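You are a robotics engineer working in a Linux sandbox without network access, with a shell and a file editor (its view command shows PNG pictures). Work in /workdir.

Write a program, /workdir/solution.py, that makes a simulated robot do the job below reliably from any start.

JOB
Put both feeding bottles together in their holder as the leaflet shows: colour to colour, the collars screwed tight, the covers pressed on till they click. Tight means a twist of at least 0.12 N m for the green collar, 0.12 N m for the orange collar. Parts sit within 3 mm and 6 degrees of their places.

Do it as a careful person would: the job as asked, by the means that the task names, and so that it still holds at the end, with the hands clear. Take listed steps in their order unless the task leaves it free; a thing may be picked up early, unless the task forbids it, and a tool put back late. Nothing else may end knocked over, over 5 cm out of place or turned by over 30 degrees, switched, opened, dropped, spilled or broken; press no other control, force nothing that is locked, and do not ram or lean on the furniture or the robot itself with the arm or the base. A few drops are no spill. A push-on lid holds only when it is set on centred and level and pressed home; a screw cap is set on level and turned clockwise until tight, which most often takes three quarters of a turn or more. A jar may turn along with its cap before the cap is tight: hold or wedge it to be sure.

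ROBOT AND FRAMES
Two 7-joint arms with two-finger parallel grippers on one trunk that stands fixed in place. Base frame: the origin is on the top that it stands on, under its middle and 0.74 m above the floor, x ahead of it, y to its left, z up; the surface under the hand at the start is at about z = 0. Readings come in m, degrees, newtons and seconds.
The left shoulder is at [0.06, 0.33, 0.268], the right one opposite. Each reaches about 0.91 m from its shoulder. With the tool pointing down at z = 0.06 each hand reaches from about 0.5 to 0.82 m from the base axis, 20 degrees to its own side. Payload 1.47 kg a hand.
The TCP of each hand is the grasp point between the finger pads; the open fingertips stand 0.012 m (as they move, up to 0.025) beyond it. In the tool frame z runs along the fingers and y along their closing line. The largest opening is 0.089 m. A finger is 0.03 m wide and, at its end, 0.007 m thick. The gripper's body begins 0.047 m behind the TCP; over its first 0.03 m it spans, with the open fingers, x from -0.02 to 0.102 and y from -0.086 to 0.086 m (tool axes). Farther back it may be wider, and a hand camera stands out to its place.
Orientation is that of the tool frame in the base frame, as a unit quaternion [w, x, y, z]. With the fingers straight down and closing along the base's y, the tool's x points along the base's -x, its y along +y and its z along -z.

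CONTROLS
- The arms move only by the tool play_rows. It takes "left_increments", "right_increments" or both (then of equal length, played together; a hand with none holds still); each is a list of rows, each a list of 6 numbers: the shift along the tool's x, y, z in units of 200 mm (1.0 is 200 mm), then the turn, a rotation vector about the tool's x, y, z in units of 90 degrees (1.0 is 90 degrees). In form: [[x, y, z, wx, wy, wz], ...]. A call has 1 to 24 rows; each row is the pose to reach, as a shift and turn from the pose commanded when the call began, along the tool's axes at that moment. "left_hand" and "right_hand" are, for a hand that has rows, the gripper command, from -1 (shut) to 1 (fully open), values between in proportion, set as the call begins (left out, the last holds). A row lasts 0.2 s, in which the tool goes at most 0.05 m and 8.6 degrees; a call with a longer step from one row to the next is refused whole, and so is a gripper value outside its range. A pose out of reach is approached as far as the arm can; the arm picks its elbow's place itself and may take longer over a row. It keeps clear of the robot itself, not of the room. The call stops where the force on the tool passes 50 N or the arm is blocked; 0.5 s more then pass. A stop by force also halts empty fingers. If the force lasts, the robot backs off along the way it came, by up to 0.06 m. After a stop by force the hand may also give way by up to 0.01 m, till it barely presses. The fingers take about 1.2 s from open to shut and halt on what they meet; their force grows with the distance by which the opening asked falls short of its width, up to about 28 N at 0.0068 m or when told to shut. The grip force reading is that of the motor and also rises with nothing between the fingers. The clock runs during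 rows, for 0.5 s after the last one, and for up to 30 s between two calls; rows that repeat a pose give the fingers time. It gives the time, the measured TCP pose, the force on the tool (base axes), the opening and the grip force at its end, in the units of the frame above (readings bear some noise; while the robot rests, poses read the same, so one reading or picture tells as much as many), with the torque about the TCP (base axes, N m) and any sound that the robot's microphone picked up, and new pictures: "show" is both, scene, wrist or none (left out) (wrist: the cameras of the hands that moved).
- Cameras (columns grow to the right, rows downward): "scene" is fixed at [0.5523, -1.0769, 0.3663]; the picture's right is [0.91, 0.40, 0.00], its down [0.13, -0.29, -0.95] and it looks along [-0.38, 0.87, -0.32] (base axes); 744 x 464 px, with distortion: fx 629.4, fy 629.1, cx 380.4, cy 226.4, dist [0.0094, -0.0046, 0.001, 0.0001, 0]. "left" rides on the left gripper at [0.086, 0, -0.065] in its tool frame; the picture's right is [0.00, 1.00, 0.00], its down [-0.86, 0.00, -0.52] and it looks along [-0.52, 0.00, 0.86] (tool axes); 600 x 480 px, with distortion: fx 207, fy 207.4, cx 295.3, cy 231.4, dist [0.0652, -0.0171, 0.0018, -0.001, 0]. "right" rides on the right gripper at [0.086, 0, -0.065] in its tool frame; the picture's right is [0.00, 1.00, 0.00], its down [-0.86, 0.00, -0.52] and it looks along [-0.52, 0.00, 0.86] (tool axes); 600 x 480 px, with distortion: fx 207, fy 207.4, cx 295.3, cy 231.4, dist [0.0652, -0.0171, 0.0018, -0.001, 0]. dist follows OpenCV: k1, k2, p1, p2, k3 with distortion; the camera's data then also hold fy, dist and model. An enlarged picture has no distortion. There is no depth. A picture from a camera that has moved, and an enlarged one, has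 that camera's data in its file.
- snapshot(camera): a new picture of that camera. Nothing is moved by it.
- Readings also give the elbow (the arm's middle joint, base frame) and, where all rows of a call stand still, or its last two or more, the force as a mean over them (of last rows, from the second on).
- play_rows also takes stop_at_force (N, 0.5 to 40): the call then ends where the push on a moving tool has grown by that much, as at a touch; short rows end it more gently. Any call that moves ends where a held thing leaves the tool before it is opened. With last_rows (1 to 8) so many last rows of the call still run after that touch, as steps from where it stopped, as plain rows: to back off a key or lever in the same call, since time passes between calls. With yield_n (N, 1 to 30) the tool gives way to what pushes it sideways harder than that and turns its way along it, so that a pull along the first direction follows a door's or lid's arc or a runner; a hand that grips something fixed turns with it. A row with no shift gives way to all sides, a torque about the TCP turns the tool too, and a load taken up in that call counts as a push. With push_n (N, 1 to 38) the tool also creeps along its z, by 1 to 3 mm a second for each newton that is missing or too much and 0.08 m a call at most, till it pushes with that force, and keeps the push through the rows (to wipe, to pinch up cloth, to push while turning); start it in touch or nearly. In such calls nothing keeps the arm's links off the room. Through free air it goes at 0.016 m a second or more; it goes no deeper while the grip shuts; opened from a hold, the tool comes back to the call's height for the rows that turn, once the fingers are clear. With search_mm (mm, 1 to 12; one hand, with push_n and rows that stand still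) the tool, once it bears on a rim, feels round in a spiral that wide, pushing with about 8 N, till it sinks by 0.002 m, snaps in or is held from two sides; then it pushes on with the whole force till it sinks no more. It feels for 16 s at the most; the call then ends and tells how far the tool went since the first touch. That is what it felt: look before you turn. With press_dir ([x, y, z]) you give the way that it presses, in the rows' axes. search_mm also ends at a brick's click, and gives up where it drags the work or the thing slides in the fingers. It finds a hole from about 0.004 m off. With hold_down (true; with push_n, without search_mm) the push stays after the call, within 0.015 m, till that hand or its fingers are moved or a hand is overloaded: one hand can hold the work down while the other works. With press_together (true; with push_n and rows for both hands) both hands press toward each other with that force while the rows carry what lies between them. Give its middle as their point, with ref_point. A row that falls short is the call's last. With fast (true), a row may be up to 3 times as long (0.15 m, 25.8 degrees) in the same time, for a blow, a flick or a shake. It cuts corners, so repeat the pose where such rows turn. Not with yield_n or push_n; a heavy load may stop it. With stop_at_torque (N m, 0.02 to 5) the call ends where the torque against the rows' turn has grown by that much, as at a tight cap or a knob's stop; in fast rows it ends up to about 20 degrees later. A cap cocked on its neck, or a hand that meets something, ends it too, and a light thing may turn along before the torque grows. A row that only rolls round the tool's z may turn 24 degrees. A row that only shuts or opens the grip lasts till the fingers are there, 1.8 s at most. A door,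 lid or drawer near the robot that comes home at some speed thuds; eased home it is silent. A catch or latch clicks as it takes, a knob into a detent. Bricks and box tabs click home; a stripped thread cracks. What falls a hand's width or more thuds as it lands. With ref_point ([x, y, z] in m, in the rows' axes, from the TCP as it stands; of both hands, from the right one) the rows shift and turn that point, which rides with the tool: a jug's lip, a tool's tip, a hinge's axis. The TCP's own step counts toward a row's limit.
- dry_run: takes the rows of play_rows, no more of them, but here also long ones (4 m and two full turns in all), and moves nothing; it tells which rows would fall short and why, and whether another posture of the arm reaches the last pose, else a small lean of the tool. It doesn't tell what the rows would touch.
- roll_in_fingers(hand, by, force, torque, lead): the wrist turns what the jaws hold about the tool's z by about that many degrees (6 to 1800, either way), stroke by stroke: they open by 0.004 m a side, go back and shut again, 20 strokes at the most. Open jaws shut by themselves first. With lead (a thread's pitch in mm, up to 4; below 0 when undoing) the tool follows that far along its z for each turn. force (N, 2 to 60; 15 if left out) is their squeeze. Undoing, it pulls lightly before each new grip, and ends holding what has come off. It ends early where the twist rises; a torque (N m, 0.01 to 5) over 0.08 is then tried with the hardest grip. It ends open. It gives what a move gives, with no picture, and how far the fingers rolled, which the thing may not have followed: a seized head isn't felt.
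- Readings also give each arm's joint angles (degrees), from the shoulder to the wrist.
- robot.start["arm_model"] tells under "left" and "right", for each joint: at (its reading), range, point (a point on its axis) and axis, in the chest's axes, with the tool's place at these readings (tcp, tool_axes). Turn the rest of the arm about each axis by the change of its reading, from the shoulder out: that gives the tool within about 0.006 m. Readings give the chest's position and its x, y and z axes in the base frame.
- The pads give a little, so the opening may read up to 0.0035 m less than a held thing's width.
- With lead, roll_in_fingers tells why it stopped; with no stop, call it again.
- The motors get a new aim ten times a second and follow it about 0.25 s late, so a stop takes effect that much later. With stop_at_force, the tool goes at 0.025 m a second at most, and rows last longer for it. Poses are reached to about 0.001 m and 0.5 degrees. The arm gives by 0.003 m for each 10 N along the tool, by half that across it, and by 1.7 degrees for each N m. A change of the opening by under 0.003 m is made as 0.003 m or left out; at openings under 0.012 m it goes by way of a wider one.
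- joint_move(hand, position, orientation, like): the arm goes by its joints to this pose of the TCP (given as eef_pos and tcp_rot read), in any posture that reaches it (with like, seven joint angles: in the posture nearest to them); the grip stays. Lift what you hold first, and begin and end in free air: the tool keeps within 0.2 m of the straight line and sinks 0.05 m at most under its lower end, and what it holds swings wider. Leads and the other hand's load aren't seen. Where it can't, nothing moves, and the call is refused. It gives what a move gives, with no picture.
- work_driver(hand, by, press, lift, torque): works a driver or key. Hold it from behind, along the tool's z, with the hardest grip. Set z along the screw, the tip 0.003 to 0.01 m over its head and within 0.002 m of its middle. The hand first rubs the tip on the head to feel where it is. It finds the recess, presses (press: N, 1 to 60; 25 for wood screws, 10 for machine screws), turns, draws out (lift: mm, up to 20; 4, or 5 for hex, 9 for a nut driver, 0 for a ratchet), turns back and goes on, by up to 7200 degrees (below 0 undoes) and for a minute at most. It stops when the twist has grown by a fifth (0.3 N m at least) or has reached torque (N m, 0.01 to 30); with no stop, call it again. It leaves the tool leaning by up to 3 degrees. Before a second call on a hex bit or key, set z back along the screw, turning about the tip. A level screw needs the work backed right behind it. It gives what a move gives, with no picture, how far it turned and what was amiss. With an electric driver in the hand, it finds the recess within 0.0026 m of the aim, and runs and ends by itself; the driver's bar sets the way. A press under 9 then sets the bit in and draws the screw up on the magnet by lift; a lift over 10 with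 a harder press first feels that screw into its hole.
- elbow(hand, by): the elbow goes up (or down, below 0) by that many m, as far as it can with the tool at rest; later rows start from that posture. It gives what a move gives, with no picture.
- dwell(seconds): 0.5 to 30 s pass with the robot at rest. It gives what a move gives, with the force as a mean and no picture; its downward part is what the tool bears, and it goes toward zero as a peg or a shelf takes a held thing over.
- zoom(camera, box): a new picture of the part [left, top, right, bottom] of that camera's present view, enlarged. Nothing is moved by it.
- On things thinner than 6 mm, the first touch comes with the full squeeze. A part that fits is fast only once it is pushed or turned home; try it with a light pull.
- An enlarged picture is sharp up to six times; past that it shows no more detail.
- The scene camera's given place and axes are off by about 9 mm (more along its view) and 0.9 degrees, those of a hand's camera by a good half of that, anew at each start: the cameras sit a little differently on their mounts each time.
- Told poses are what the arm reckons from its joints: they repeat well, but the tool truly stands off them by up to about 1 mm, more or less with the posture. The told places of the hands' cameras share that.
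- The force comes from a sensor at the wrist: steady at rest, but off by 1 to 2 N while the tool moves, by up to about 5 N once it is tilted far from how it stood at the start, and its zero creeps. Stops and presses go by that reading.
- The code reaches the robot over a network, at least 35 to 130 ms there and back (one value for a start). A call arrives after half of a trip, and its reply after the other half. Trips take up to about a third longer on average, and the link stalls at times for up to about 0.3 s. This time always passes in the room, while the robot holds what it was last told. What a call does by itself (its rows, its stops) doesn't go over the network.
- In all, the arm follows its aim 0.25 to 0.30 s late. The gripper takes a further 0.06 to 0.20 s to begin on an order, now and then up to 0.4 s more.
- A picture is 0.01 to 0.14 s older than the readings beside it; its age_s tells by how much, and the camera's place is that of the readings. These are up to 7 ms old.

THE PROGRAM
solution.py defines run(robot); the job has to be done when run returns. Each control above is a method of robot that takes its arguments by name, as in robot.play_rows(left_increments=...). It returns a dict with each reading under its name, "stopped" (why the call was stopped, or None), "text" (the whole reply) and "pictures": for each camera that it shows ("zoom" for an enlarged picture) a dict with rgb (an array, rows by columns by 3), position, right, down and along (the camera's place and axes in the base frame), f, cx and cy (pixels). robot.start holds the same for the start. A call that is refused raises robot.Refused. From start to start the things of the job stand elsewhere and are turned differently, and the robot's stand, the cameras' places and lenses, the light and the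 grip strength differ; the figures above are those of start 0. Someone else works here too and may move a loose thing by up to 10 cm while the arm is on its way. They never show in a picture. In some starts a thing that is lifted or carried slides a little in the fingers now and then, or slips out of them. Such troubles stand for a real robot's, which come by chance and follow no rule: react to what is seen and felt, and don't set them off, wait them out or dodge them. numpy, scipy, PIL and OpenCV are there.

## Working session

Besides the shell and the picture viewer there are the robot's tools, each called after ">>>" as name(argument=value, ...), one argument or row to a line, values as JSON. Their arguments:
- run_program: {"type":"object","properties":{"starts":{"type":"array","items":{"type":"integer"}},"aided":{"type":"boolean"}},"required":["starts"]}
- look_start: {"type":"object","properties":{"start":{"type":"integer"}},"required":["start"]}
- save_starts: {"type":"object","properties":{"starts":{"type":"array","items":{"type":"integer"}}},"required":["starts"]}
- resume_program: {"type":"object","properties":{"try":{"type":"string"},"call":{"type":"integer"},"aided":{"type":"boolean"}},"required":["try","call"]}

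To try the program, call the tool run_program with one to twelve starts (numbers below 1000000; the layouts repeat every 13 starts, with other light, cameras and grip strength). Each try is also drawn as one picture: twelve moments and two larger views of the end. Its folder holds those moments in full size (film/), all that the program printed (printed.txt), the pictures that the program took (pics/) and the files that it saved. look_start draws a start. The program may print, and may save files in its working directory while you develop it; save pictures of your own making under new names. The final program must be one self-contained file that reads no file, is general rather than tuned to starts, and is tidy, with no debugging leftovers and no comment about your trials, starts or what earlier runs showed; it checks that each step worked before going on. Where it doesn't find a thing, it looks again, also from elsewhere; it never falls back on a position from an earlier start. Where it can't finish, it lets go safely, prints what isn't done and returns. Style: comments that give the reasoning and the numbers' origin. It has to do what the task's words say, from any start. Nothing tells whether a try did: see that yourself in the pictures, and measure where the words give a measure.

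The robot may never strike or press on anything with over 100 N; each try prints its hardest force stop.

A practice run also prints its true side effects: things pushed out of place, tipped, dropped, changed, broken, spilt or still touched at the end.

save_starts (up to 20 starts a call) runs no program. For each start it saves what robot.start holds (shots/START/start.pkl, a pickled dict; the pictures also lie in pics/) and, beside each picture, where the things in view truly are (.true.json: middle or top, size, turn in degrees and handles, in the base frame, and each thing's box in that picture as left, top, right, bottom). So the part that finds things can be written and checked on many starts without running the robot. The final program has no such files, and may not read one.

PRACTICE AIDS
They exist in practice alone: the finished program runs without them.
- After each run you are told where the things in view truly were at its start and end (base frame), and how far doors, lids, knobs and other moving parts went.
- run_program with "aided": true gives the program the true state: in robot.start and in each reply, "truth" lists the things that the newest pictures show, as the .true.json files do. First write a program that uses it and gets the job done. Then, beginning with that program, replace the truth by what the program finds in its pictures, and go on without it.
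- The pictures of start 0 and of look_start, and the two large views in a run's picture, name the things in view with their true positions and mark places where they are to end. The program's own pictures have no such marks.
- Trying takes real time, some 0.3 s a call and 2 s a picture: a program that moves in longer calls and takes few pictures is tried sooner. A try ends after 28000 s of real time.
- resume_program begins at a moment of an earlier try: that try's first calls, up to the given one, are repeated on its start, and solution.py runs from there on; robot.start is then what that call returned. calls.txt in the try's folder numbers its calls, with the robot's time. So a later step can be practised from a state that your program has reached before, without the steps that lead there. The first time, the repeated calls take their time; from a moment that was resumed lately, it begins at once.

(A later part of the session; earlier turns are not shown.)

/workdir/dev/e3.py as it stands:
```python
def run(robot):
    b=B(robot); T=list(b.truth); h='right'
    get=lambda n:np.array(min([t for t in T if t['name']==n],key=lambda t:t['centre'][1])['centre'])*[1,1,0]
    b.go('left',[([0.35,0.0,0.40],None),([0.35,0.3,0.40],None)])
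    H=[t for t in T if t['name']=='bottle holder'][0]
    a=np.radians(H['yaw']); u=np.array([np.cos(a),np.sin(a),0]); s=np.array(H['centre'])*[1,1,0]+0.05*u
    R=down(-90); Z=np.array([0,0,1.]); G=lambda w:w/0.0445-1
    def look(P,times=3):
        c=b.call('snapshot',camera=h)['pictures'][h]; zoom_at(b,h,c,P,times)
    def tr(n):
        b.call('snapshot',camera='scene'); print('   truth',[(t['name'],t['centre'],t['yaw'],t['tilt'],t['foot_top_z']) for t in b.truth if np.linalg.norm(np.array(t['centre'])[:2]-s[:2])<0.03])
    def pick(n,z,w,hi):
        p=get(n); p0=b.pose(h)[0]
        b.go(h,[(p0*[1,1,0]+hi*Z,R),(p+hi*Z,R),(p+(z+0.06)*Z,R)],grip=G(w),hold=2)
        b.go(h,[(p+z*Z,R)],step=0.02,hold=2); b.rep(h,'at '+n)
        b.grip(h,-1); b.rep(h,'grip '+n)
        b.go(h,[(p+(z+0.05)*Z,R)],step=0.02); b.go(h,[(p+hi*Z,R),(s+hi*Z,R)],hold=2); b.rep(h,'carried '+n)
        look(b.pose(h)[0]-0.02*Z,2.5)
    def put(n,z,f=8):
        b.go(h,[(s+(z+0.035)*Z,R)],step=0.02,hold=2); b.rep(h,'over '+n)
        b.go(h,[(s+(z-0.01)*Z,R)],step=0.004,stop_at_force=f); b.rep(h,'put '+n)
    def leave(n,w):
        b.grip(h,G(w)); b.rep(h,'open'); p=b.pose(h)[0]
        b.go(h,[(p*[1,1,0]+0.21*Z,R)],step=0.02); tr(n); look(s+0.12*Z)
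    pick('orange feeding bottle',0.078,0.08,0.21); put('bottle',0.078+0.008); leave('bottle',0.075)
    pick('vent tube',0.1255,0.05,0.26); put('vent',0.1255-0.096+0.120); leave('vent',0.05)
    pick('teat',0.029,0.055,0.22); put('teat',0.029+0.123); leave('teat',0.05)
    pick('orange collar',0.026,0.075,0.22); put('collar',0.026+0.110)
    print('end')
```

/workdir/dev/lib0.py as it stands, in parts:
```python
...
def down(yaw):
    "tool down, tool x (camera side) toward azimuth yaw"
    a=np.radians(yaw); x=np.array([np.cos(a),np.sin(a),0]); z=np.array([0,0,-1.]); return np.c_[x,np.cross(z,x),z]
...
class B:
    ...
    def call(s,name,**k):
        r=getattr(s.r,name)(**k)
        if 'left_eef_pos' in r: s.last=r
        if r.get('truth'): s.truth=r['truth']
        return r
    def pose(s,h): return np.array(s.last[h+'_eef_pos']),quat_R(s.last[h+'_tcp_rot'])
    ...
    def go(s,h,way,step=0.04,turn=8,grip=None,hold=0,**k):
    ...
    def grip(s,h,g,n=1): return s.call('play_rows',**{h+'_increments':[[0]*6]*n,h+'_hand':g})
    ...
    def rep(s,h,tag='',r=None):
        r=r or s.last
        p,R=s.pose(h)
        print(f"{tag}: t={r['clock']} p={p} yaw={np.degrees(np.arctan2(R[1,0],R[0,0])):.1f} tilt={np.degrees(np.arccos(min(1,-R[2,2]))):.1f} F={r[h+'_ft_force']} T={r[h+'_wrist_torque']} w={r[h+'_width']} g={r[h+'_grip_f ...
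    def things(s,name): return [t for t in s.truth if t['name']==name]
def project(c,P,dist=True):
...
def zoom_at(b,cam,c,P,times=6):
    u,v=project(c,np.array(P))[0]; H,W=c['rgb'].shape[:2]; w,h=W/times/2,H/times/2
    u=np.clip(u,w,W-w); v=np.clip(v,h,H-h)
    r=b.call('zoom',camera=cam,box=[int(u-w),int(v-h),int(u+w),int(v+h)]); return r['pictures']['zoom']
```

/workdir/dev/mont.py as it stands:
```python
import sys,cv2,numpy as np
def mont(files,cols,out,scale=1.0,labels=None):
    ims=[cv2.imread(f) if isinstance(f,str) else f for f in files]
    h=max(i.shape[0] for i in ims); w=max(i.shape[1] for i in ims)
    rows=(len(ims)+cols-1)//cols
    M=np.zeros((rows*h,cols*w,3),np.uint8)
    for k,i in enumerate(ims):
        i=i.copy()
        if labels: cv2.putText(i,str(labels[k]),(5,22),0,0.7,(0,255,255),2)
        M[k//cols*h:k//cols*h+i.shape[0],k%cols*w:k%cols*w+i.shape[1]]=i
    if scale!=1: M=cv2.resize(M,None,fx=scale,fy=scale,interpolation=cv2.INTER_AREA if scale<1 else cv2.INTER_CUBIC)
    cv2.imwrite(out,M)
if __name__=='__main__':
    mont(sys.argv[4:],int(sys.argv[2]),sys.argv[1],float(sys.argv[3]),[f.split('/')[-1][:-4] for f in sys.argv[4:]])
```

View /workdir/out/m1.png

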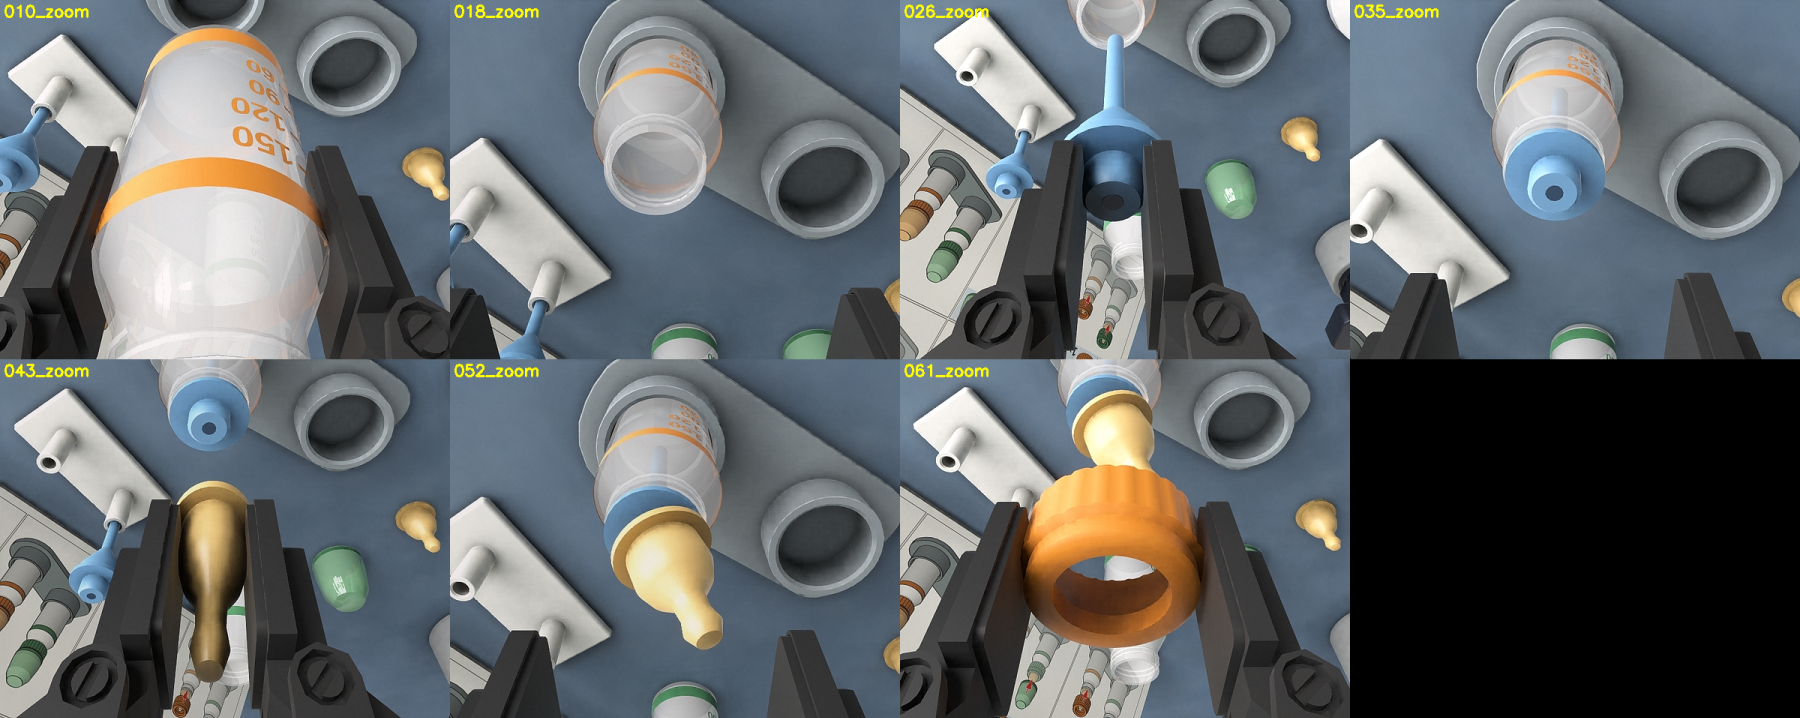

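```bash
cd /workdir; python3 - <<'E'
s=open('dev/lib0.py').read()
a=s.index("        print(f\"{tag}: t="); b=s.index("    def things")
s=s[:a]+'''        ex=[l[:150] for l in r['text'].split('\\n') if not l.startswith(('left_','right_','clock','chest')) and 'joints allow' not in l]
        print(f"{tag}: t={r['clock']} p={np.round(p*1000,1)} yaw={np.degrees(np.arctan2(R[1,0],R[0,0])):.1f} tilt={np.degrees(np.arccos(min(1,-R[2,2]))):.1f} F={r[h+'_ft_force']} T={r[h+'_wrist_torque']} w={r[h+'_width']} g={r[h+'_grip_force']}",ex or '')
'''+s[b:]
open('dev/lib0.py','w').write(s)
s=open('dev/e3.py').read()
s=s.replace('0.05*u','0.055*u').replace('def pick(n,z,w,hi)','def pick(n,z,w,hi,g=-1)').replace("b.grip(h,-1)","b.grip(h,g)").replace("pick('teat',0.029,0.055,0.22)","pick('teat',0.029,0.055,0.22,G(0.0235))")
s=s.replace("; look(s+0.12*Z)","").replace("        look(b.pose(h)[0]-0.02*Z,2.5)","        if n=='teat': look(b.pose(h)[0]-0.02*Z,2.5)").replace("; tr(n)","").replace("leave('teat',0.05)","leave('teat',0.05); look(s+0.12*Z); tr('')")
s=s.replace("    print('end')","""    c=robot.start['pictures']['scene']; zoom_at(b,'scene',c,s+0.12*Z)
    for i in range(3):
        rows=[[0,0,0,0,0,(k+1)*6/90] for k in range(6)]
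        b.call('play_rows',right_increments=rows,push_n=8); b.rep(h,'turn')
    tr('')
    print('end')""")
open('dev/e3.py','w').write(s)
E
cat dev/lib0.py dev/e3.py > solution.py
```

```text
(no output)
```

>>> run_program(
  starts=[1],
  aided=true,
)

```text
start 1: the program ran to its end; ended at 78 s after 45 calls; force stops 0; side effects: wj collar orange is still touched; picture: runs/007_start1/film.png
truly, at the start (base frame, m): bottle holder middle [0.248, -0.311, 0.017], turned -31.0 degrees; green feeding bottle middle [0.279, -0.12, 0.056], turned -61.0 degrees; vent tube middle [0.372, -0.203, 0.059], turned -57.0 degrees; teat middle [0.111, -0.173, 0.021], turned -55.0 degrees; orange feeding bottle middle [0.437, -0.434, 0.056], turned -44.0 degrees; vent tube middle [0.411, -0.261, 0.059], turned -57.0 degrees; teat middle [0.247, -0.487, 0.021], turned -78.0 degrees; green collar middle [0.017, -0.119, 0.011], turned 68.0 degrees; green teat cover middle [0.173, -0.112, 0.023], turned 51.0 degrees; orange collar middle [0.355, -0.527, 0.011], turned 43.0 degrees; orange teat cover middle [0.533, -0.492, 0.023], turned 82.0 degrees; feeding bottle leaflet middle [0.458, -0.049, 0.133], turned -47.0 degrees; drying stand middle [0.391, -0.232, 0.022], turned -57.0 degrees
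truly, at the end (base frame, m): bottle holder middle [0.248, -0.311, 0.017], turned -31.0 degrees; green feeding bottle middle [0.279, -0.12, 0.056], turned -61.0 degrees; vent tube middle [0.373, -0.203, 0.059], turned -56.0 degrees; teat middle [0.111, -0.173, 0.021], turned -55.0 degrees; orange feeding bottle middle [0.295, -0.339, 0.064], turned -49.0 degrees; vent tube middle [0.296, -0.339, 0.082], turned -61.0 degrees; teat middle [0.296, -0.339, 0.144], turned -80.0 degrees; green collar middle [0.017, -0.119, 0.011], turned 68.0 degrees; green teat cover middle [0.173, -0.112, 0.023], turned 51.0 degrees; orange collar middle [0.296, -0.339, 0.125], turned -65.0 degrees; orange teat cover middle [0.533, -0.492, 0.023], turned 82.0 degrees; drying stand middle [0.392, -0.232, 0.022], turned -56.0 degrees; feeding bottle leaflet middle [0.458, -0.049, 0.133], turned -47.0 degrees; tea set leaflet middle [0.257, 0.54, 0.133], turned 135.0 degrees
02, -0.01, 0.0] w=0.0499 g=0.2 
at teat: t=45.0 p=[ 247.5 -486.6   29.1] yaw=-90.0 tilt=0.1 F=[0.1, 0.3, 0.2] T=[-0.05, 0.01, 0.01] w=0.0548 g=0.0 
grip teat: t=46.5 p=[ 247.8 -487.3   29. ] yaw=-90.0 tilt=0.1 F=[0.0, 0.4, 0.4] T=[-0.05, 0.01, 0.0] w=0.024 g=2.6 
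carried teat: t=50.3 p=[ 295.5 -340.2  220.7] yaw=-90.0 tilt=0.0 F=[0.0, -0.1, 0.3] T=[0.02, 0.01, 0.0] w=0.024 g=2.3 
over teat: t=52.0 p=[ 295.1 -339.3  186.6] yaw=-90.0 tilt=0.1 F=[0.0, 0.2, 0.0] T=[-0.02, 0.0, 0.0] w=0.024 g=2.6 
put teat: t=54.7 p=[ 296.1 -339.1  157.4] yaw=-90.0 tilt=0.2 F=[-0.1, 0.4, 0.1] T=[-0.05, 0.01, 0.01] w=0.024 g=2.6 ["stopped in row 11 (right hand): the force on the tool changed by as much as was asked; the commanded pose now lies on the row's line, as far along as "]
open: t=55.9 p=[ 295.4 -339.5  158.4] yaw=-90.0 tilt=0.2 F=[0.1, 0.1, 0.3] T=[-0.01, 0.02, 0.01] w=0.0499 g=0.1 
   truth [('orange feeding bottle', [0.295, -0.34, 0.064], -45.0, 0, [0.008, 0.12]), ('vent tube', [0.295, -0.339, 0.083], -57.0, 0, [0.032, 0.133]), ('teat', [0.295, -0.34, 0.144], -77.0, 0, [0.123, 0.165])]
at orange collar: t=62.3 p=[ 355.2 -527.2   25.6] yaw=-89.8 tilt=0.2 F=[-0.2, 0.0, 0.5] T=[0.0, -0.03, 0.01] w=0.0748 g=0.1 
grip orange collar: t=64.3 p=[ 355.3 -527.2   25.8] yaw=-89.8 tilt=0.2 F=[-0.2, 0.0, 0.8] T=[0.01, -0.02, 0.01] w=0.0456 g=27.4 
carried orange collar: t=68.3 p=[ 293.9 -339.4  219.5] yaw=-89.8 tilt=0.3 F=[0.1, 0.2, 0.4] T=[-0.03, 0.02, 0.0] w=0.0456 g=26.6 
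over collar: t=70.0 p=[ 294.5 -339.5  171.2] yaw=-89.7 tilt=0.3 F=[-0.2, 0.2, 0.6] T=[-0.03, -0.01, 0.0] w=0.0456 g=27.7 
put collar: t=72.7 p=[ 295.5 -339.   141.7] yaw=-90.2 tilt=0.4 F=[-0.8, 0.4, 1.9] T=[-0.06, 0.06, 0.0] w=0.0456 g=27.6 ["stopped in row 11 (right hand): the force on the tool changed by as much as was asked; the commanded pose now lies on the row's line, as far along as "]
turn: t=74.6 p=[ 296.  -339.4  141. ] yaw=-126.0 tilt=0.3 F=[-1.2, 0.7, 6.9] T=[0.04, 0.13, 0.02] w=0.0456 g=27.6 
turn: t=76.5 p=[ 296.5 -339.4  140.5] yaw=-162.2 tilt=0.1 F=[0.9, -0.2, 5.5] T=[-0.02, 0.0, -0.01] w=0.0456 g=27.3 
turn: t=78.4 p=[ 296.7 -339.5  140.1] yaw=161.9 tilt=0.3 F=[-0.6, 0.6, 6.5] T=[0.06, 0.03, 0.01] w=0.0456 g=27.2 
   truth [('orange feeding bottle', [0.295, -0.339, 0.064], -49.0, 0, [0.008, 0.12]), ('vent tube', [0.296, -0.339, 0.082], -61.0, 0, [0.032, 0.133]), ('teat', [0.296, -0.339, 0.144], -80.0, 0, [0.123, 0.165]), ('orange collar', [0.296, -0.339, 0.125], -65.0, 0, [0.114, 0.136])]
end
```

```bash
cd /workdir; D=$(ls -d runs/* | tail -1); grep -E "^(put|grip|   truth|carried teat)" $D/printed.txt | cut -c1-200; tail -8 $D/calls.txt; python3 dev/mont.py out/m1.png 3 0.8 $D/pics/*zoom.png
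```

```text
grip orange feeding bottle: t=12.3 p=[ 437.3 -434.6   77.9] yaw=-90.0 tilt=0.4 F=[-0.1, 0.2, 0.6] T=[-0.03, -0.02, 0.0] w=0.0504 g=27.5 
put bottle: t=20.1 p=[ 295.  -339.3  105.8] yaw=-89.8 tilt=0.3 F=[0.3, 0.2, 0.0] T=[-0.03, 0.03, 0.0] w=0.0504 g=27.3 ["stopped in row 7 (right hand): the force on the tool changed by as much as was a
grip vent tube: t=29.3 p=[ 409.7 -261.3  125.8] yaw=-89.9 tilt=0.2 F=[0.0, 0.3, 0.2] T=[-0.04, 0.02, 0.0] w=0.0168 g=28.3 
put vent: t=37.7 p=[ 295.  -339.9  149.5] yaw=-90.0 tilt=0.2 F=[-0.2, 0.0, 0.5] T=[0.0, -0.01, 0.01] w=0.0168 g=27.9 ["stopped in row 12 (right hand): the force on the tool changed by as much as was a
grip teat: t=46.5 p=[ 247.8 -487.3   29. ] yaw=-90.0 tilt=0.1 F=[0.0, 0.4, 0.4] T=[-0.05, 0.01, 0.0] w=0.024 g=2.6 
carried teat: t=50.3 p=[ 295.5 -340.2  220.7] yaw=-90.0 tilt=0.0 F=[0.0, -0.1, 0.3] T=[0.02, 0.01, 0.0] w=0.024 g=2.3 
put teat: t=54.7 p=[ 296.1 -339.1  157.4] yaw=-90.0 tilt=0.2 F=[-0.1, 0.4, 0.1] T=[-0.05, 0.01, 0.01] w=0.024 g=2.6 ["stopped in row 11 (right hand): the force on the tool changed by as much as was as
   truth [('orange feeding bottle', [0.295, -0.34, 0.064], -45.0, 0, [0.008, 0.12]), ('vent tube', [0.295, -0.339, 0.083], -57.0, 0, [0.032, 0.133]), ('teat', [0.295, -0.34, 0.144], -77.0, 0, [0.123, 
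grip orange collar: t=64.3 p=[ 355.3 -527.2   25.8] yaw=-89.8 tilt=0.2 F=[-0.2, 0.0, 0.8] T=[0.01, -0.02, 0.01] w=0.0456 g=27.4 
put collar: t=72.7 p=[ 295.5 -339.   141.7] yaw=-90.2 tilt=0.4 F=[-0.8, 0.4, 1.9] T=[-0.06, 0.06, 0.0] w=0.0456 g=27.6 ["stopped in row 11 (right hand): the force on the tool changed by as much as was
   truth [('orange feeding bottle', [0.295, -0.339, 0.064], -49.0, 0, [0.008, 0.12]), ('vent tube', [0.296, -0.339, 0.082], -61.0, 0, [0.032, 0.133]), ('teat', [0.296, -0.339, 0.144], -80.0, 0, [0.123
38 68.3 s play_rows
39 70.0 s play_rows
40 72.7 s play_rows
41 72.8 s zoom
42 74.6 s play_rows
43 76.5 s play_rows
44 78.4 s play_rows
45 78.4 s snapshot
```

View /workdir/out/m1.png

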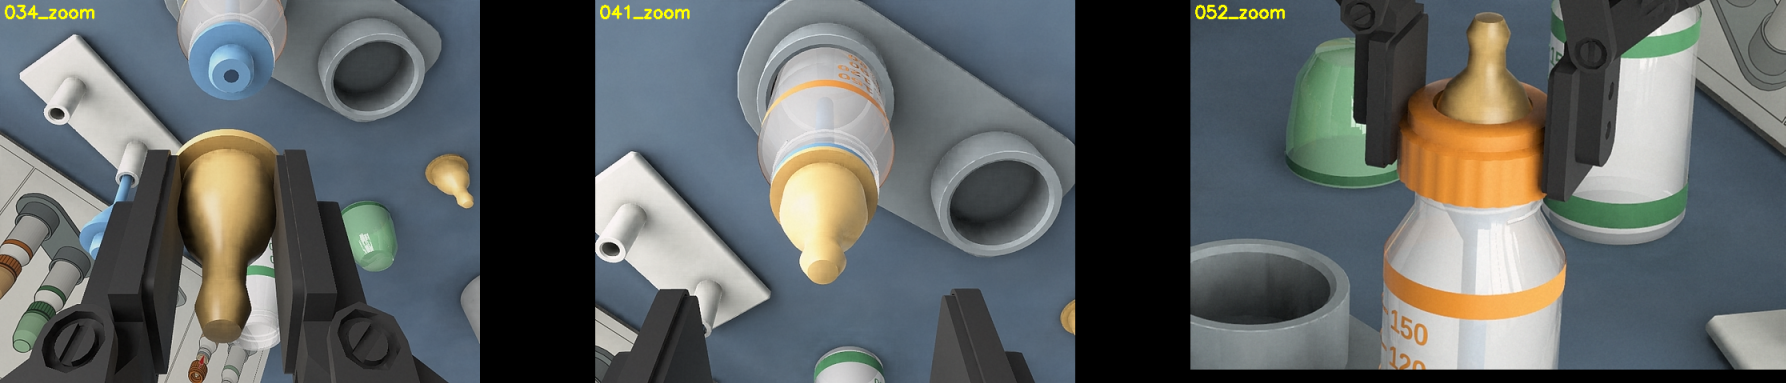

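```bash
cd /workdir; cat > dev/e4.py <<'E'
def run(robot):
    b=B(robot); h='right'; G=lambda w:w/0.0445-1
    s=np.array([0.295,-0.339,0])
    def tr():
        b.call('snapshot',camera='scene'); print('   truth',[(t['name'][-6:],t['centre'],t['yaw'],t['tilt']) for t in b.truth if np.linalg.norm(np.array(t['centre'])[:2]-s[:2])<0.06])
    print(b.last['right_joint angles'])
    b.grip(h,G(0.056))
    b.call('play_rows',right_increments=[[0,0,0,0,0,-(k+1)*22/90] for k in range(15)]); b.rep(h,'back'); print(b.last['right_joint angles'])
    b.grip(h,-1)
    for i in range(7):
        rows=[[0,0,0,0,0,(k+1)*10/90] for k in range(4)]
        b.call('play_rows',right_increments=rows,push_n=8); b.rep(h,'turn')
        if i%2==0: tr()
    print('end')
E
cat dev/lib0.py dev/e4.py > solution.py
```

```text
(no output)
```

>>> resume_program(
  try="007_start1",
  call=44,
  aided=true,
)

```text
start 1: the program ran to its end; ended at 96 s after 14 calls; force stops 0; side effects: wj collar orange is still touched; picture: runs/008_start1/film.png
truly, at the start (base frame, m): bottle holder middle [0.248, -0.311, 0.017], turned -31.0 degrees; green feeding bottle middle [0.279, -0.12, 0.056], turned -61.0 degrees; vent tube middle [0.372, -0.203, 0.059], turned -57.0 degrees; teat middle [0.111, -0.173, 0.021], turned -55.0 degrees; orange feeding bottle middle [0.437, -0.434, 0.056], turned -44.0 degrees; vent tube middle [0.411, -0.261, 0.059], turned -57.0 degrees; teat middle [0.247, -0.487, 0.021], turned -78.0 degrees; green collar middle [0.017, -0.119, 0.011], turned 68.0 degrees; green teat cover middle [0.173, -0.112, 0.023], turned 51.0 degrees; orange collar middle [0.355, -0.527, 0.011], turned 43.0 degrees; orange teat cover middle [0.533, -0.492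, 0.023], turned 82.0 degrees; feeding bottle leaflet middle [0.458, -0.049, 0.133], turned -47.0 degrees; drying stand middle [0.391, -0.232, 0.022], turned -57.0 degrees
truly, at the end (base frame, m): bottle holder middle [0.248, -0.311, 0.017], turned -31.0 degrees; green feeding bottle middle [0.279, -0.12, 0.056], turned -61.0 degrees; vent tube middle [0.373, -0.203, 0.059], turned -56.0 degrees; teat middle [0.111, -0.173, 0.021], turned -55.0 degrees; orange feeding bottle middle [0.296, -0.339, 0.064], turned -55.0 degrees; vent tube middle [0.296, -0.339, 0.083], turned -68.0 degrees; teat middle [0.297, -0.339, 0.144], turned -87.0 degrees; green collar middle [0.017, -0.119, 0.011], turned 68.0 degrees; green teat cover middle [0.173, -0.112, 0.023], turned 51.0 degrees; orange collar middle [0.297, -0.338, 0.122], turned 15.0 degrees; orange teat cover middle [0.533, -0.492, 0.023], turned 82.0 degrees; drying stand middle [0.392, -0.232, 0.022], turned -56.0 degrees; feeding bottle leaflet middle [0.458, -0.049, 0.133], turned -47.0 degrees; tea set leaflet middle [0.257, 0.54, 0.133], turned 135.0 degrees
[-47.0, -58.9, 45.5, 165.3, 40.4, 69.6, 162.4]
back: t=83.6 p=[ 294.9 -339.6  136.6] yaw=132.1 tilt=0.2 F=[-0.4, 0.3, 0.1] T=[-0.05, -0.05, 0.01] w=0.0556 g=0.1 
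[19.6, -46.9, -23.7, 168.0, -20.3, 58.3, -118.1]
turn: t=86.9 p=[ 296.3 -339.6  136.2] yaw=91.8 tilt=0.3 F=[-1.3, 1.2, 6.7] T=[0.0, 0.07, 0.03] w=0.0456 g=26.2 
   truth [('holder', [0.248, -0.311, 0.017], -31.0, 0), ('bottle', [0.296, -0.34, 0.064], -50.0, 0), ('t tube', [0.296, -0.34, 0.082], -62.0, 0), ('teat', [0.296, -0.34, 0.144], -82.0, 0), ('collar', [0.296, -0.34, 0.125], -105.0, 0)]
turn: t=88.4 p=[ 297.1 -339.6  135.7] yaw=52.0 tilt=0.3 F=[-1.6, 0.7, 8.5] T=[0.07, 0.19, 0.02] w=0.0456 g=27.1 
turn: t=89.9 p=[ 297.  -339.6  135.3] yaw=11.9 tilt=0.2 F=[0.7, -0.2, 7.5] T=[0.07, -0.05, 0.01] w=0.0456 g=26.7 
   truth [('holder', [0.248, -0.311, 0.017], -31.0, 0), ('bottle', [0.296, -0.34, 0.064], -52.0, 0), ('t tube', [0.296, -0.34, 0.082], -64.0, 0), ('teat', [0.296, -0.339, 0.144], -83.0, 0), ('collar', [0.296, -0.339, 0.124], 175.0, 0)]
turn: t=91.4 p=[ 296.8 -339.6  135.1] yaw=-28.2 tilt=0.0 F=[0.3, 0.1, 7.7] T=[0.01, -0.04, 0.02] w=0.0456 g=26.8 
turn: t=92.8 p=[ 296.7 -339.2  134.8] yaw=-68.1 tilt=0.3 F=[-1.1, -0.7, 8.5] T=[0.06, -0.06, 0.04] w=0.0456 g=27.0 
   truth [('holder', [0.248, -0.311, 0.017], -31.0, 0), ('bottle', [0.295, -0.339, 0.064], -54.0, 1), ('t tube', [0.296, -0.339, 0.083], -66.0, 1), ('teat', [0.296, -0.338, 0.144], -86.0, 1), ('collar', [0.296, -0.338, 0.123], 95.0, 1)]
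turn: t=94.4 p=[ 296.8 -339.6  134.3] yaw=-108.0 tilt=0.2 F=[-1.5, 0.2, 6.2] T=[0.01, 0.02, 0.03] w=0.0456 g=27.1 
turn: t=95.8 p=[ 296.2 -339.3  133.9] yaw=-148.0 tilt=0.3 F=[-2.1, -0.3, 8.9] T=[-0.09, 0.1, 0.03] w=0.0456 g=27.0 
   truth [('holder', [0.248, -0.311, 0.017], -31.0, 0), ('bottle', [0.296, -0.339, 0.064], -55.0, 1), ('t tube', [0.296, -0.339, 0.083], -68.0, 1), ('teat', [0.297, -0.339, 0.144], -87.0, 1), ('collar', [0.297, -0.338, 0.122], 15.0, 1)]
end
```

```bash
cd /workdir; D=$(ls -d runs/* | tail -1); head -4 $D/printed.txt | cut -c1-250
```

```text
[-47.0, -58.9, 45.5, 165.3, 40.4, 69.6, 162.4]
back: t=83.6 p=[ 294.9 -339.6  136.6] yaw=132.1 tilt=0.2 F=[-0.4, 0.3, 0.1] T=[-0.05, -0.05, 0.01] w=0.0556 g=0.1 
[19.6, -46.9, -23.7, 168.0, -20.3, 58.3, -118.1]
turn: t=86.9 p=[ 296.3 -339.6  136.2] yaw=91.8 tilt=0.3 F=[-1.3, 1.2, 6.7] T=[0.0, 0.07, 0.03] w=0.0456 g=26.2 
```

```bash
cd /workdir; cat > dev/e4.py <<'E'
def run(robot):
    b=B(robot); h='right'; G=lambda w:w/0.0445-1
    s=np.array([0.295,-0.339,0])
    def tr():
        b.call('snapshot',camera='scene'); print('   truth',[(t['name'][-6:],t['centre'],t['yaw'],t['tilt']) for t in b.truth if np.linalg.norm(np.array(t['centre'])[:2]-s[:2])<0.06 and t['name'][-6:] in('holder','bottle','collar')])
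    def back():
        b.grip(h,G(0.056))
        b.call('play_rows',right_increments=[[0,0,-0.002/0.2,0,0,-(k+1)*22/90] for k in range(15)]); b.rep(h,'back')
        b.grip(h,-1)
    back()
    b.call('play_rows',right_increments=[[0,0,0,0,0,(k+1)*22/90] for k in range(15)],push_n=8,stop_at_torque=0.15); b.rep(h,'turn'); tr()
    back()
    for i in range(7):
        rows=[[0,0,0,0,0,(k+1)*10/90] for k in range(4)]
        b.call('play_rows',right_increments=rows,push_n=8 if i<5 else 25); b.rep(h,'turn')
        tr()
    print('end')
E
cat dev/lib0.py dev/e4.py > solution.py
```

```text
(no output)
```

>>> resume_program(
  try="007_start1",
  call=44,
  aided=true,
)

```text
start 1: the program crashed; ended at 80 s after 2 calls; force stops 0; side effects: none; picture: runs/009_start1/film.png
truly, at the start (base frame, m): bottle holder middle [0.248, -0.311, 0.017], turned -31.0 degrees; green feeding bottle middle [0.279, -0.12, 0.056], turned -61.0 degrees; vent tube middle [0.372, -0.203, 0.059], turned -57.0 degrees; teat middle [0.111, -0.173, 0.021], turned -55.0 degrees; orange feeding bottle middle [0.437, -0.434, 0.056], turned -44.0 degrees; vent tube middle [0.411, -0.261, 0.059], turned -57.0 degrees; teat middle [0.247, -0.487, 0.021], turned -78.0 degrees; green collar middle [0.017, -0.119, 0.011], turned 68.0 degrees; green teat cover middle [0.173, -0.112, 0.023], turned 51.0 degrees; orange collar middle [0.355, -0.527, 0.011], turned 43.0 degrees; orange teat cover middle [0.533, -0.492, 0.023], turned 82.0 degrees; feeding bottle leaflet middle [0.458, -0.049, 0.133], turned -47.0 degrees; drying stand middle [0.391, -0.232, 0.022], turned -57.0 degrees
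truly, at the end (base frame, m): bottle holder middle [0.248, -0.311, 0.017], turned -31.0 degrees; green feeding bottle middle [0.279, -0.12, 0.056], turned -61.0 degrees; vent tube middle [0.373, -0.203, 0.059], turned -56.0 degrees; teat middle [0.111, -0.173, 0.021], turned -55.0 degrees; orange feeding bottle middle [0.295, -0.339, 0.064], turned -49.0 degrees; vent tube middle [0.296, -0.339, 0.083], turned -61.0 degrees; teat middle [0.296, -0.339, 0.144], turned -80.0 degrees; green collar middle [0.017, -0.119, 0.011], turned 68.0 degrees; green teat cover middle [0.173, -0.112, 0.023], turned 51.0 degrees; orange collar middle [0.295, -0.339, 0.125], turned -65.0 degrees; orange teat cover middle [0.533, -0.492, 0.023], turned 82.0 degrees; drying stand middle [0.392, -0.232, 0.022], turned -56.0 degrees; feeding bottle leaflet middle [0.458, -0.049, 0.133], turned -47.0 degrees; tea set leaflet middle [0.257, 0.54, 0.133], turned 135.0 degrees
Traceback (most recent call last):
  File "solution.py", line 70, in run
    back()
    ~~~~^^
  File "solution.py", line 68, in back
    b.call('play_rows',right_increments=[[0,0,-0.002/0.2,0,0,-(k+1)*22/90] for k in range(15)]); b.rep(h,'back')
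    ~~~~~~^^^^^^^^^^^^^^^^^^^^^^^^^^^^^^^^^^^^^^^^^^^^^^^^^^^^^^^^^^^^^^^^^^^^^^^^^^^^^^^^^^^^^
  File "solution.py", line 17, in call
    r=getattr(s.r,name)(**k)
Refused: row 1 steps farther than a row can; nothing moved
```

```bash
cd /workdir; D=$(ls -d runs/* | tail -1); head -6 $D/printed.txt | cut -c1-250
```

```text
Traceback (most recent call last):
  File "solution.py", line 70, in run
```

```bash
cd /workdir; sed -i "s|right_increments=\[\[0,0,-0.002/0.2,0,0,-(k+1)\*22/90\] for k in range(15)\]|right_increments=[[0,0,-0.002/0.2,0,0,-k*22/90] for k in range(16)]|" dev/e4.py; cat dev/lib0.py dev/e4.py > solution.py
```

```text
(no output)
```

>>> resume_program(
  try="007_start1",
  call=44,
  aided=true,
)

```text
start 1: the program ran to its end; ended at 108 s after 22 calls; force stops 0; side effects: wj collar orange is still touched; picture: runs/010_start1/film.png
truly, at the start (base frame, m): bottle holder middle [0.248, -0.311, 0.017], turned -31.0 degrees; green feeding bottle middle [0.279, -0.12, 0.056], turned -61.0 degrees; vent tube middle [0.372, -0.203, 0.059], turned -57.0 degrees; teat middle [0.111, -0.173, 0.021], turned -55.0 degrees; orange feeding bottle middle [0.437, -0.434, 0.056], turned -44.0 degrees; vent tube middle [0.411, -0.261, 0.059], turned -57.0 degrees; teat middle [0.247, -0.487, 0.021], turned -78.0 degrees; green collar middle [0.017, -0.119, 0.011], turned 68.0 degrees; green teat cover middle [0.173, -0.112, 0.023], turned 51.0 degrees; orange collar middle [0.355, -0.527, 0.011], turned 43.0 degrees; orange teat cover middle [0.533, -0.492, 0.023], turned 82.0 degrees; feeding bottle leaflet middle [0.458, -0.049, 0.133], turned -47.0 degrees; drying stand middle [0.391, -0.232, 0.022], turned -57.0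 degrees
truly, at the end (base frame, m): bottle holder middle [0.249, -0.31, 0.017], turned -32.0 degrees; green feeding bottle middle [0.279, -0.12, 0.056], turned -61.0 degrees; vent tube middle [0.373, -0.203, 0.059], turned -56.0 degrees; teat middle [0.111, -0.173, 0.021], turned -55.0 degrees; orange feeding bottle middle [0.296, -0.339, 0.064], turned 154.0 degrees; vent tube middle [0.296, -0.338, 0.082], turned 143.0 degrees; teat middle [0.297, -0.339, 0.144], turned 123.0 degrees; green collar middle [0.017, -0.119, 0.011], turned 68.0 degrees; green teat cover middle [0.173, -0.112, 0.023], turned 51.0 degrees; orange collar middle [0.297, -0.339, 0.12], turned 62.0 degrees; orange teat cover middle [0.533, -0.492, 0.023], turned 82.0 degrees; drying stand middle [0.392, -0.232, 0.022], turned -56.0 degrees; feeding bottle leaflet middle [0.458, -0.049, 0.133], turned -47.0 degrees; tea set leaflet middle [0.257, 0.54, 0.133], turned 135.0 degrees
back: t=83.8 p=[ 295.6 -340.   139. ] yaw=131.8 tilt=0.3 F=[0.2, 0.5, 0.6] T=[-0.08, 0.04, 0.0] w=0.0556 g=0.1 
turn: t=89.7 p=[ 296.  -339.2  135.1] yaw=161.7 tilt=0.2 F=[-1.1, 0.7, 7.6] T=[-0.02, 0.06, 0.03] w=0.0456 g=26.7 
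   truth [('holder', [0.248, -0.311, 0.017], -31.0, 0), ('bottle', [0.296, -0.339, 0.064], -55.0, 0), ('collar', [0.296, -0.339, 0.122], -35.0, 0)]
back: t=95.1 p=[ 295.3 -340.4  134.2] yaw=131.9 tilt=0.1 F=[-0.2, 0.3, 0.4] T=[-0.05, -0.02, 0.0] w=0.0556 g=0.0 
turn: t=98.5 p=[ 296.2 -339.7  133.7] yaw=91.9 tilt=0.5 F=[-1.1, -0.7, 8.9] T=[-0.04, 0.15, 0.01] w=0.0456 g=26.7 
   truth [('holder', [0.248, -0.311, 0.017], -31.0, 0), ('bottle', [0.296, -0.339, 0.064], -57.0, 0), ('collar', [0.296, -0.339, 0.121], -75.0, 0)]
turn: t=100.1 p=[ 296.2 -339.4  133.2] yaw=51.8 tilt=0.3 F=[-1.5, 0.3, 9.3] T=[0.06, 0.23, 0.03] w=0.0456 g=27.1 
   truth [('holder', [0.248, -0.311, 0.017], -31.0, 0), ('bottle', [0.296, -0.339, 0.064], -57.0, 0), ('collar', [0.296, -0.339, 0.121], -115.0, 0)]
turn: t=101.6 p=[ 296.2 -339.7  132.8] yaw=12.1 tilt=0.4 F=[-2.3, 2.1, 9.6] T=[0.23, 0.26, 0.11] w=0.0456 g=27.5 
   truth [('holder', [0.248, -0.311, 0.017], -31.0, 0), ('bottle', [0.296, -0.339, 0.064], -72.0, 0), ('collar', [0.296, -0.339, 0.121], -155.0, 0)]
turn: t=103.2 p=[ 296.5 -339.4  132.9] yaw=-28.1 tilt=0.3 F=[-2.2, 0.4, 9.1] T=[0.05, 0.05, 0.13] w=0.0456 g=26.6 
   truth [('holder', [0.248, -0.311, 0.017], -31.0, 0), ('bottle', [0.295, -0.339, 0.064], -106.0, 1), ('collar', [0.296, -0.339, 0.121], 165.0, 1)]
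turn: t=104.7 p=[ 296.9 -339.7  132.8] yaw=-68.1 tilt=0.1 F=[-1.0, 1.5, 6.9] T=[0.12, -0.02, 0.1] w=0.0456 g=26.4 
   truth [('holder', [0.248, -0.311, 0.017], -31.0, 0), ('bottle', [0.296, -0.339, 0.064], -143.0, 1), ('collar', [0.297, -0.339, 0.121], 125.0, 1)]
turn: t=106.4 p=[ 297.5 -339.1  129.1] yaw=-107.7 tilt=0.5 F=[-4.4, 0.7, 19.7] T=[0.06, 0.15, 0.25] w=0.046 g=26.8 
   truth [('holder', [0.248, -0.311, 0.017], -32.0, 0), ('bottle', [0.296, -0.338, 0.064], -177.0, 1), ('collar', [0.297, -0.338, 0.121], 91.0, 1)]
turn: t=108.0 p=[ 297.9 -338.7  122.2] yaw=-147.5 tilt=0.4 F=[-3.7, 0.9, 18.2] T=[-0.01, 0.13, 0.19] w=0.0468 g=27.8 
   truth [('holder', [0.249, -0.31, 0.017], -32.0, 0), ('bottle', [0.296, -0.339, 0.064], 154.0, 1), ('collar', [0.297, -0.339, 0.12], 62.0, 1)]
end
```

```bash
cd /workdir; D=$(ls -d runs/* | tail -1); head -8 $D/printed.txt | cut -c1-250
```

```text
back: t=83.8 p=[ 295.6 -340.   139. ] yaw=131.8 tilt=0.3 F=[0.2, 0.5, 0.6] T=[-0.08, 0.04, 0.0] w=0.0556 g=0.1 
turn: t=89.7 p=[ 296.  -339.2  135.1] yaw=161.7 tilt=0.2 F=[-1.1, 0.7, 7.6] T=[-0.02, 0.06, 0.03] w=0.0456 g=26.7 
   truth [('holder', [0.248, -0.311, 0.017], -31.0, 0), ('bottle', [0.296, -0.339, 0.064], -55.0, 0), ('collar', [0.296, -0.339, 0.122], -35.0, 0)]
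back: t=95.1 p=[ 295.3 -340.4  134.2] yaw=131.9 tilt=0.1 F=[-0.2, 0.3, 0.4] T=[-0.05, -0.02, 0.0] w=0.0556 g=0.0 
turn: t=98.5 p=[ 296.2 -339.7  133.7] yaw=91.9 tilt=0.5 F=[-1.1, -0.7, 8.9] T=[-0.04, 0.15, 0.01] w=0.0456 g=26.7 
   truth [('holder', [0.248, -0.311, 0.017], -31.0, 0), ('bottle', [0.296, -0.339, 0.064], -57.0, 0), ('collar', [0.296, -0.339, 0.121], -75.0, 0)]
turn: t=100.1 p=[ 296.2 -339.4  133.2] yaw=51.8 tilt=0.3 F=[-1.5, 0.3, 9.3] T=[0.06, 0.23, 0.03] w=0.0456 g=27.1 
   truth [('holder', [0.248, -0.311, 0.017], -31.0, 0), ('bottle', [0.296, -0.339, 0.064], -57.0, 0), ('collar', [0.296, -0.339, 0.121], -115.0, 0)]
```

```bash
cd /workdir
cat > dev/e4.py <<'E'
def run(robot):
    b=B(robot); h='right'; G=lambda w:w/0.0445-1
    s=np.array([0.295,-0.339,0]); Z=np.array([0,0,1.])
    def tr():
        b.call('snapshot',camera='scene'); print('   truth',[(t['name'][-6:],t['centre'],t['yaw'],t['tilt']) for t in b.truth if np.linalg.norm(np.array(t['centre'])[:2]-s[:2])<0.06 and t['name'][-6:] in('holder','bottle','collar',' cover')])
    def back(dz,n=16):
        b.grip(h,G(0.056))
        b.call('play_rows',right_increments=[[0,0,-dz/0.2,0,0,-k*22/90] for k in range(n)]); b.rep(h,'back')
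        b.grip(h,-1); b.rep(h,'grip')
    back(0.002)
    b.call('play_rows',right_increments=[[0,0,0,0,0,(k+1)*22/90] for k in range(15)],push_n=8,stop_at_torque=0.15); b.rep(h,'turn')
    back(0.016)
    b.call('play_rows',right_increments=[[0,0,0,0,0,(k+1)*22/90] for k in range(8)],push_n=10,stop_at_torque=0.08); b.rep(h,'turn'); tr()
    c=b.call('snapshot',camera='scene')['pictures']['scene']; zoom_at(b,'scene',c,s+0.12*Z)
    for i in range(3):
        rows=[[0,0,0,0,0,(k+1)*4/90] for k in range(6)]
        b.call('play_rows',right_increments=rows,push_n=20 if i<2 else 30); b.rep(h,'turn')
        tr()
    b.grip(h,G(0.06)); R=down(-90)
    r=b.go(h,[(s+0.21*Z,None),(s+0.21*Z,R)],show='wrist'); zoom_at(b,h,r['pictures'][h],s+0.13*Z,3)
    p=np.array([0.533,-0.492,0])
    b.go(h,[(p+0.21*Z,R),(p+0.08*Z,R)],grip=G(0.075),hold=1); b.go(h,[(p+0.027*Z,R)],step=0.02,hold=1)
    b.grip(h,-1); b.rep(h,'grip')
    s=np.array([0.296,-0.339,0])
    r=b.go(h,[(p+0.21*Z,R),(s+0.21*Z,R)],hold=1,show='wrist'); b.rep(h,'carried'); zoom_at(b,h,r['pictures'][h],s+0.19*Z,2.5)
    b.go(h,[(s+0.165*Z,R)],step=0.02,hold=1)
    b.go(h,[(s+0.148*Z,R)],step=0.003,stop_at_force=8); b.rep(h,'touch'); tr()
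    for f in (10,20,30):
        b.call('play_rows',right_increments=[[0]*6]*5,push_n=f); b.rep(h,'push'); print([k for k in b.last if not k.startswith(('left','right'))])
    tr()
    b.grip(h,G(0.075)); r=b.go(h,[(s+0.21*Z,R)],step=0.02,show='wrist');  zoom_at(b,h,r['pictures'][h],s+0.14*Z,3); zoom_at(b,'scene',c,s+0.13*Z)
    print('end')
E
cat dev/lib0.py dev/e4.py > solution.py
```

```text
(no output)
```

>>> resume_program(
  try="007_start1",
  call=44,
  aided=true,
)

```text
start 1: the program ran to its end; ended at 134 s after 36 calls; force stops 0; side effects: none; picture: runs/011_start1/film.png
truly, at the start (base frame, m): bottle holder middle [0.248, -0.311, 0.017], turned -31.0 degrees; green feeding bottle middle [0.279, -0.12, 0.056], turned -61.0 degrees; vent tube middle [0.372, -0.203, 0.059], turned -57.0 degrees; teat middle [0.111, -0.173, 0.021], turned -55.0 degrees; orange feeding bottle middle [0.437, -0.434, 0.056], turned -44.0 degrees; vent tube middle [0.411, -0.261, 0.059], turned -57.0 degrees; teat middle [0.247, -0.487, 0.021], turned -78.0 degrees; green collar middle [0.017, -0.119, 0.011], turned 68.0 degrees; green teat cover middle [0.173, -0.112, 0.023], turned 51.0 degrees; orange collar middle [0.355, -0.527, 0.011], turned 43.0 degrees; orange teat cover middle [0.533, -0.492, 0.023], turned 82.0 degrees; feeding bottle leaflet middle [0.458, -0.049, 0.133], turned -47.0 degrees; drying stand middle [0.391, -0.232, 0.022], turned -57.0 degrees
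truly, at the end (base frame, m): bottle holder middle [0.249, -0.31, 0.017], turned -32.0 degrees; green feeding bottle middle [0.279, -0.12, 0.056], turned -61.0 degrees; vent tube middle [0.373, -0.203, 0.059], turned -56.0 degrees; teat middle [0.111, -0.173, 0.021], turned -55.0 degrees; orange feeding bottle middle [0.296, -0.339, 0.064], turned -94.0 degrees; vent tube middle [0.296, -0.339, 0.083], turned -106.0 degrees; green collar middle [0.017, -0.119, 0.011], turned 68.0 degrees; green teat cover middle [0.173, -0.112, 0.023], turned 51.0 degrees; orange collar middle [0.296, -0.339, 0.121], turned 174.0 degrees; orange teat cover middle [0.296, -0.339, 0.149], turned 77.0 degrees; drying stand middle [0.392, -0.232, 0.022], turned -56.0 degrees; feeding bottle leaflet middle [0.458, -0.049, 0.133], turned -47.0 degrees; tea set leaflet middle [0.257, 0.54, 0.133], turned 135.0 degrees
 asked; the commanded pose is now the measured one']
   truth [('holder', [0.248, -0.311, 0.017], -31.0, 0), ('bottle', [0.296, -0.34, 0.064], -57.0, 0), ('collar', [0.296, -0.34, 0.121], -134.0, 0)]
turn: t=101.9 p=[ 301.  -339.7  145. ] yaw=9.8 tilt=0.5 F=[-3.0, 0.4, 18.9] T=[0.02, 0.16, 0.23] w=0.0456 g=27.1 
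   truth [('holder', [0.248, -0.311, 0.017], -31.0, 0), ('bottle', [0.297, -0.339, 0.064], -62.0, 2), ('collar', [0.299, -0.339, 0.121], -154.0, 2)]
turn: t=103.8 p=[ 300.6 -340.1  143.9] yaw=-14.4 tilt=0.2 F=[-3.3, 0.8, 19.2] T=[-0.09, 0.1, 0.24] w=0.046 g=27.5 
   truth [('holder', [0.249, -0.31, 0.017], -32.0, 0), ('bottle', [0.297, -0.339, 0.064], -85.0, 2), ('collar', [0.299, -0.339, 0.121], -177.0, 2)]
turn: t=105.8 p=[ 300.6 -340.1  128.1] yaw=-38.3 tilt=0.5 F=[-3.8, -2.7, 21.3] T=[-0.14, 0.21, 0.15] w=0.0468 g=27.6 
   truth [('holder', [0.249, -0.31, 0.017], -32.0, 0), ('bottle', [0.296, -0.338, 0.064], -93.0, 1), ('collar', [0.297, -0.337, 0.121], 175.0, 1)]
grip: t=117.6 p=[ 533.3 -492.2   27.5] yaw=-90.0 tilt=0.2 F=[-0.2, 0.3, 0.9] T=[-0.05, -0.02, 0.0] w=0.0428 g=24.7 
carried: t=121.0 p=[ 295.7 -339.   208.9] yaw=-90.0 tilt=0.2 F=[0.0, 0.1, 0.1] T=[-0.02, 0.0, 0.0] w=0.0428 g=24.1 
touch: t=125.2 p=[ 296.6 -338.9  154.1] yaw=-90.0 tilt=0.2 F=[-0.3, 0.7, 1.5] T=[-0.03, 0.03, 0.01] w=0.0488 g=27.8 ["stopped in row 6 (right hand): the force on the tool changed by as much as was asked; the commanded pose now lies on the row's line, as far along as t"]
   truth [('holder', [0.249, -0.31, 0.017], -32.0, 0), ('bottle', [0.296, -0.339, 0.064], -93.0, 0), ('collar', [0.296, -0.339, 0.121], 175.0, 0), (' cover', [0.296, -0.339, 0.151], 81.0, 0)]
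push: t=127.0 p=[ 297.7 -339.1  153.6] yaw=-90.0 tilt=0.3 F=[-2.1, 1.7, 10.4] T=[0.01, 0.14, 0.01] w=0.0488 g=27.8 
['stopped', 'text', 'clock', 'chest position', 'chest axes', 'truth', 'pictures']
push: t=128.6 p=[ 299.3 -338.8  153. ] yaw=-89.8 tilt=0.8 F=[-3.3, 0.7, 19.8] T=[-0.08, 0.08, 0.02] w=0.0488 g=28.2 
['stopped', 'text', 'clock', 'chest position', 'chest axes', 'truth', 'pictures']
push: t=130.2 p=[ 298.8 -338.9  142.9] yaw=-89.8 tilt=0.5 F=[-5.2, 0.8, 22.1] T=[-0.05, 0.21, 0.08] w=0.048 g=27.7 ['heard: snap']
['stopped', 'text', 'clock', 'chest position', 'chest axes', 'heard', 'truth', 'pictures']
   truth [('holder', [0.249, -0.31, 0.017], -32.0, 0), ('bottle', [0.297, -0.339, 0.064], -93.0, 1), ('collar', [0.298, -0.339, 0.12], 174.0, 1), (' cover', [0.299, -0.339, 0.149], 77.0, 1)]
end
```

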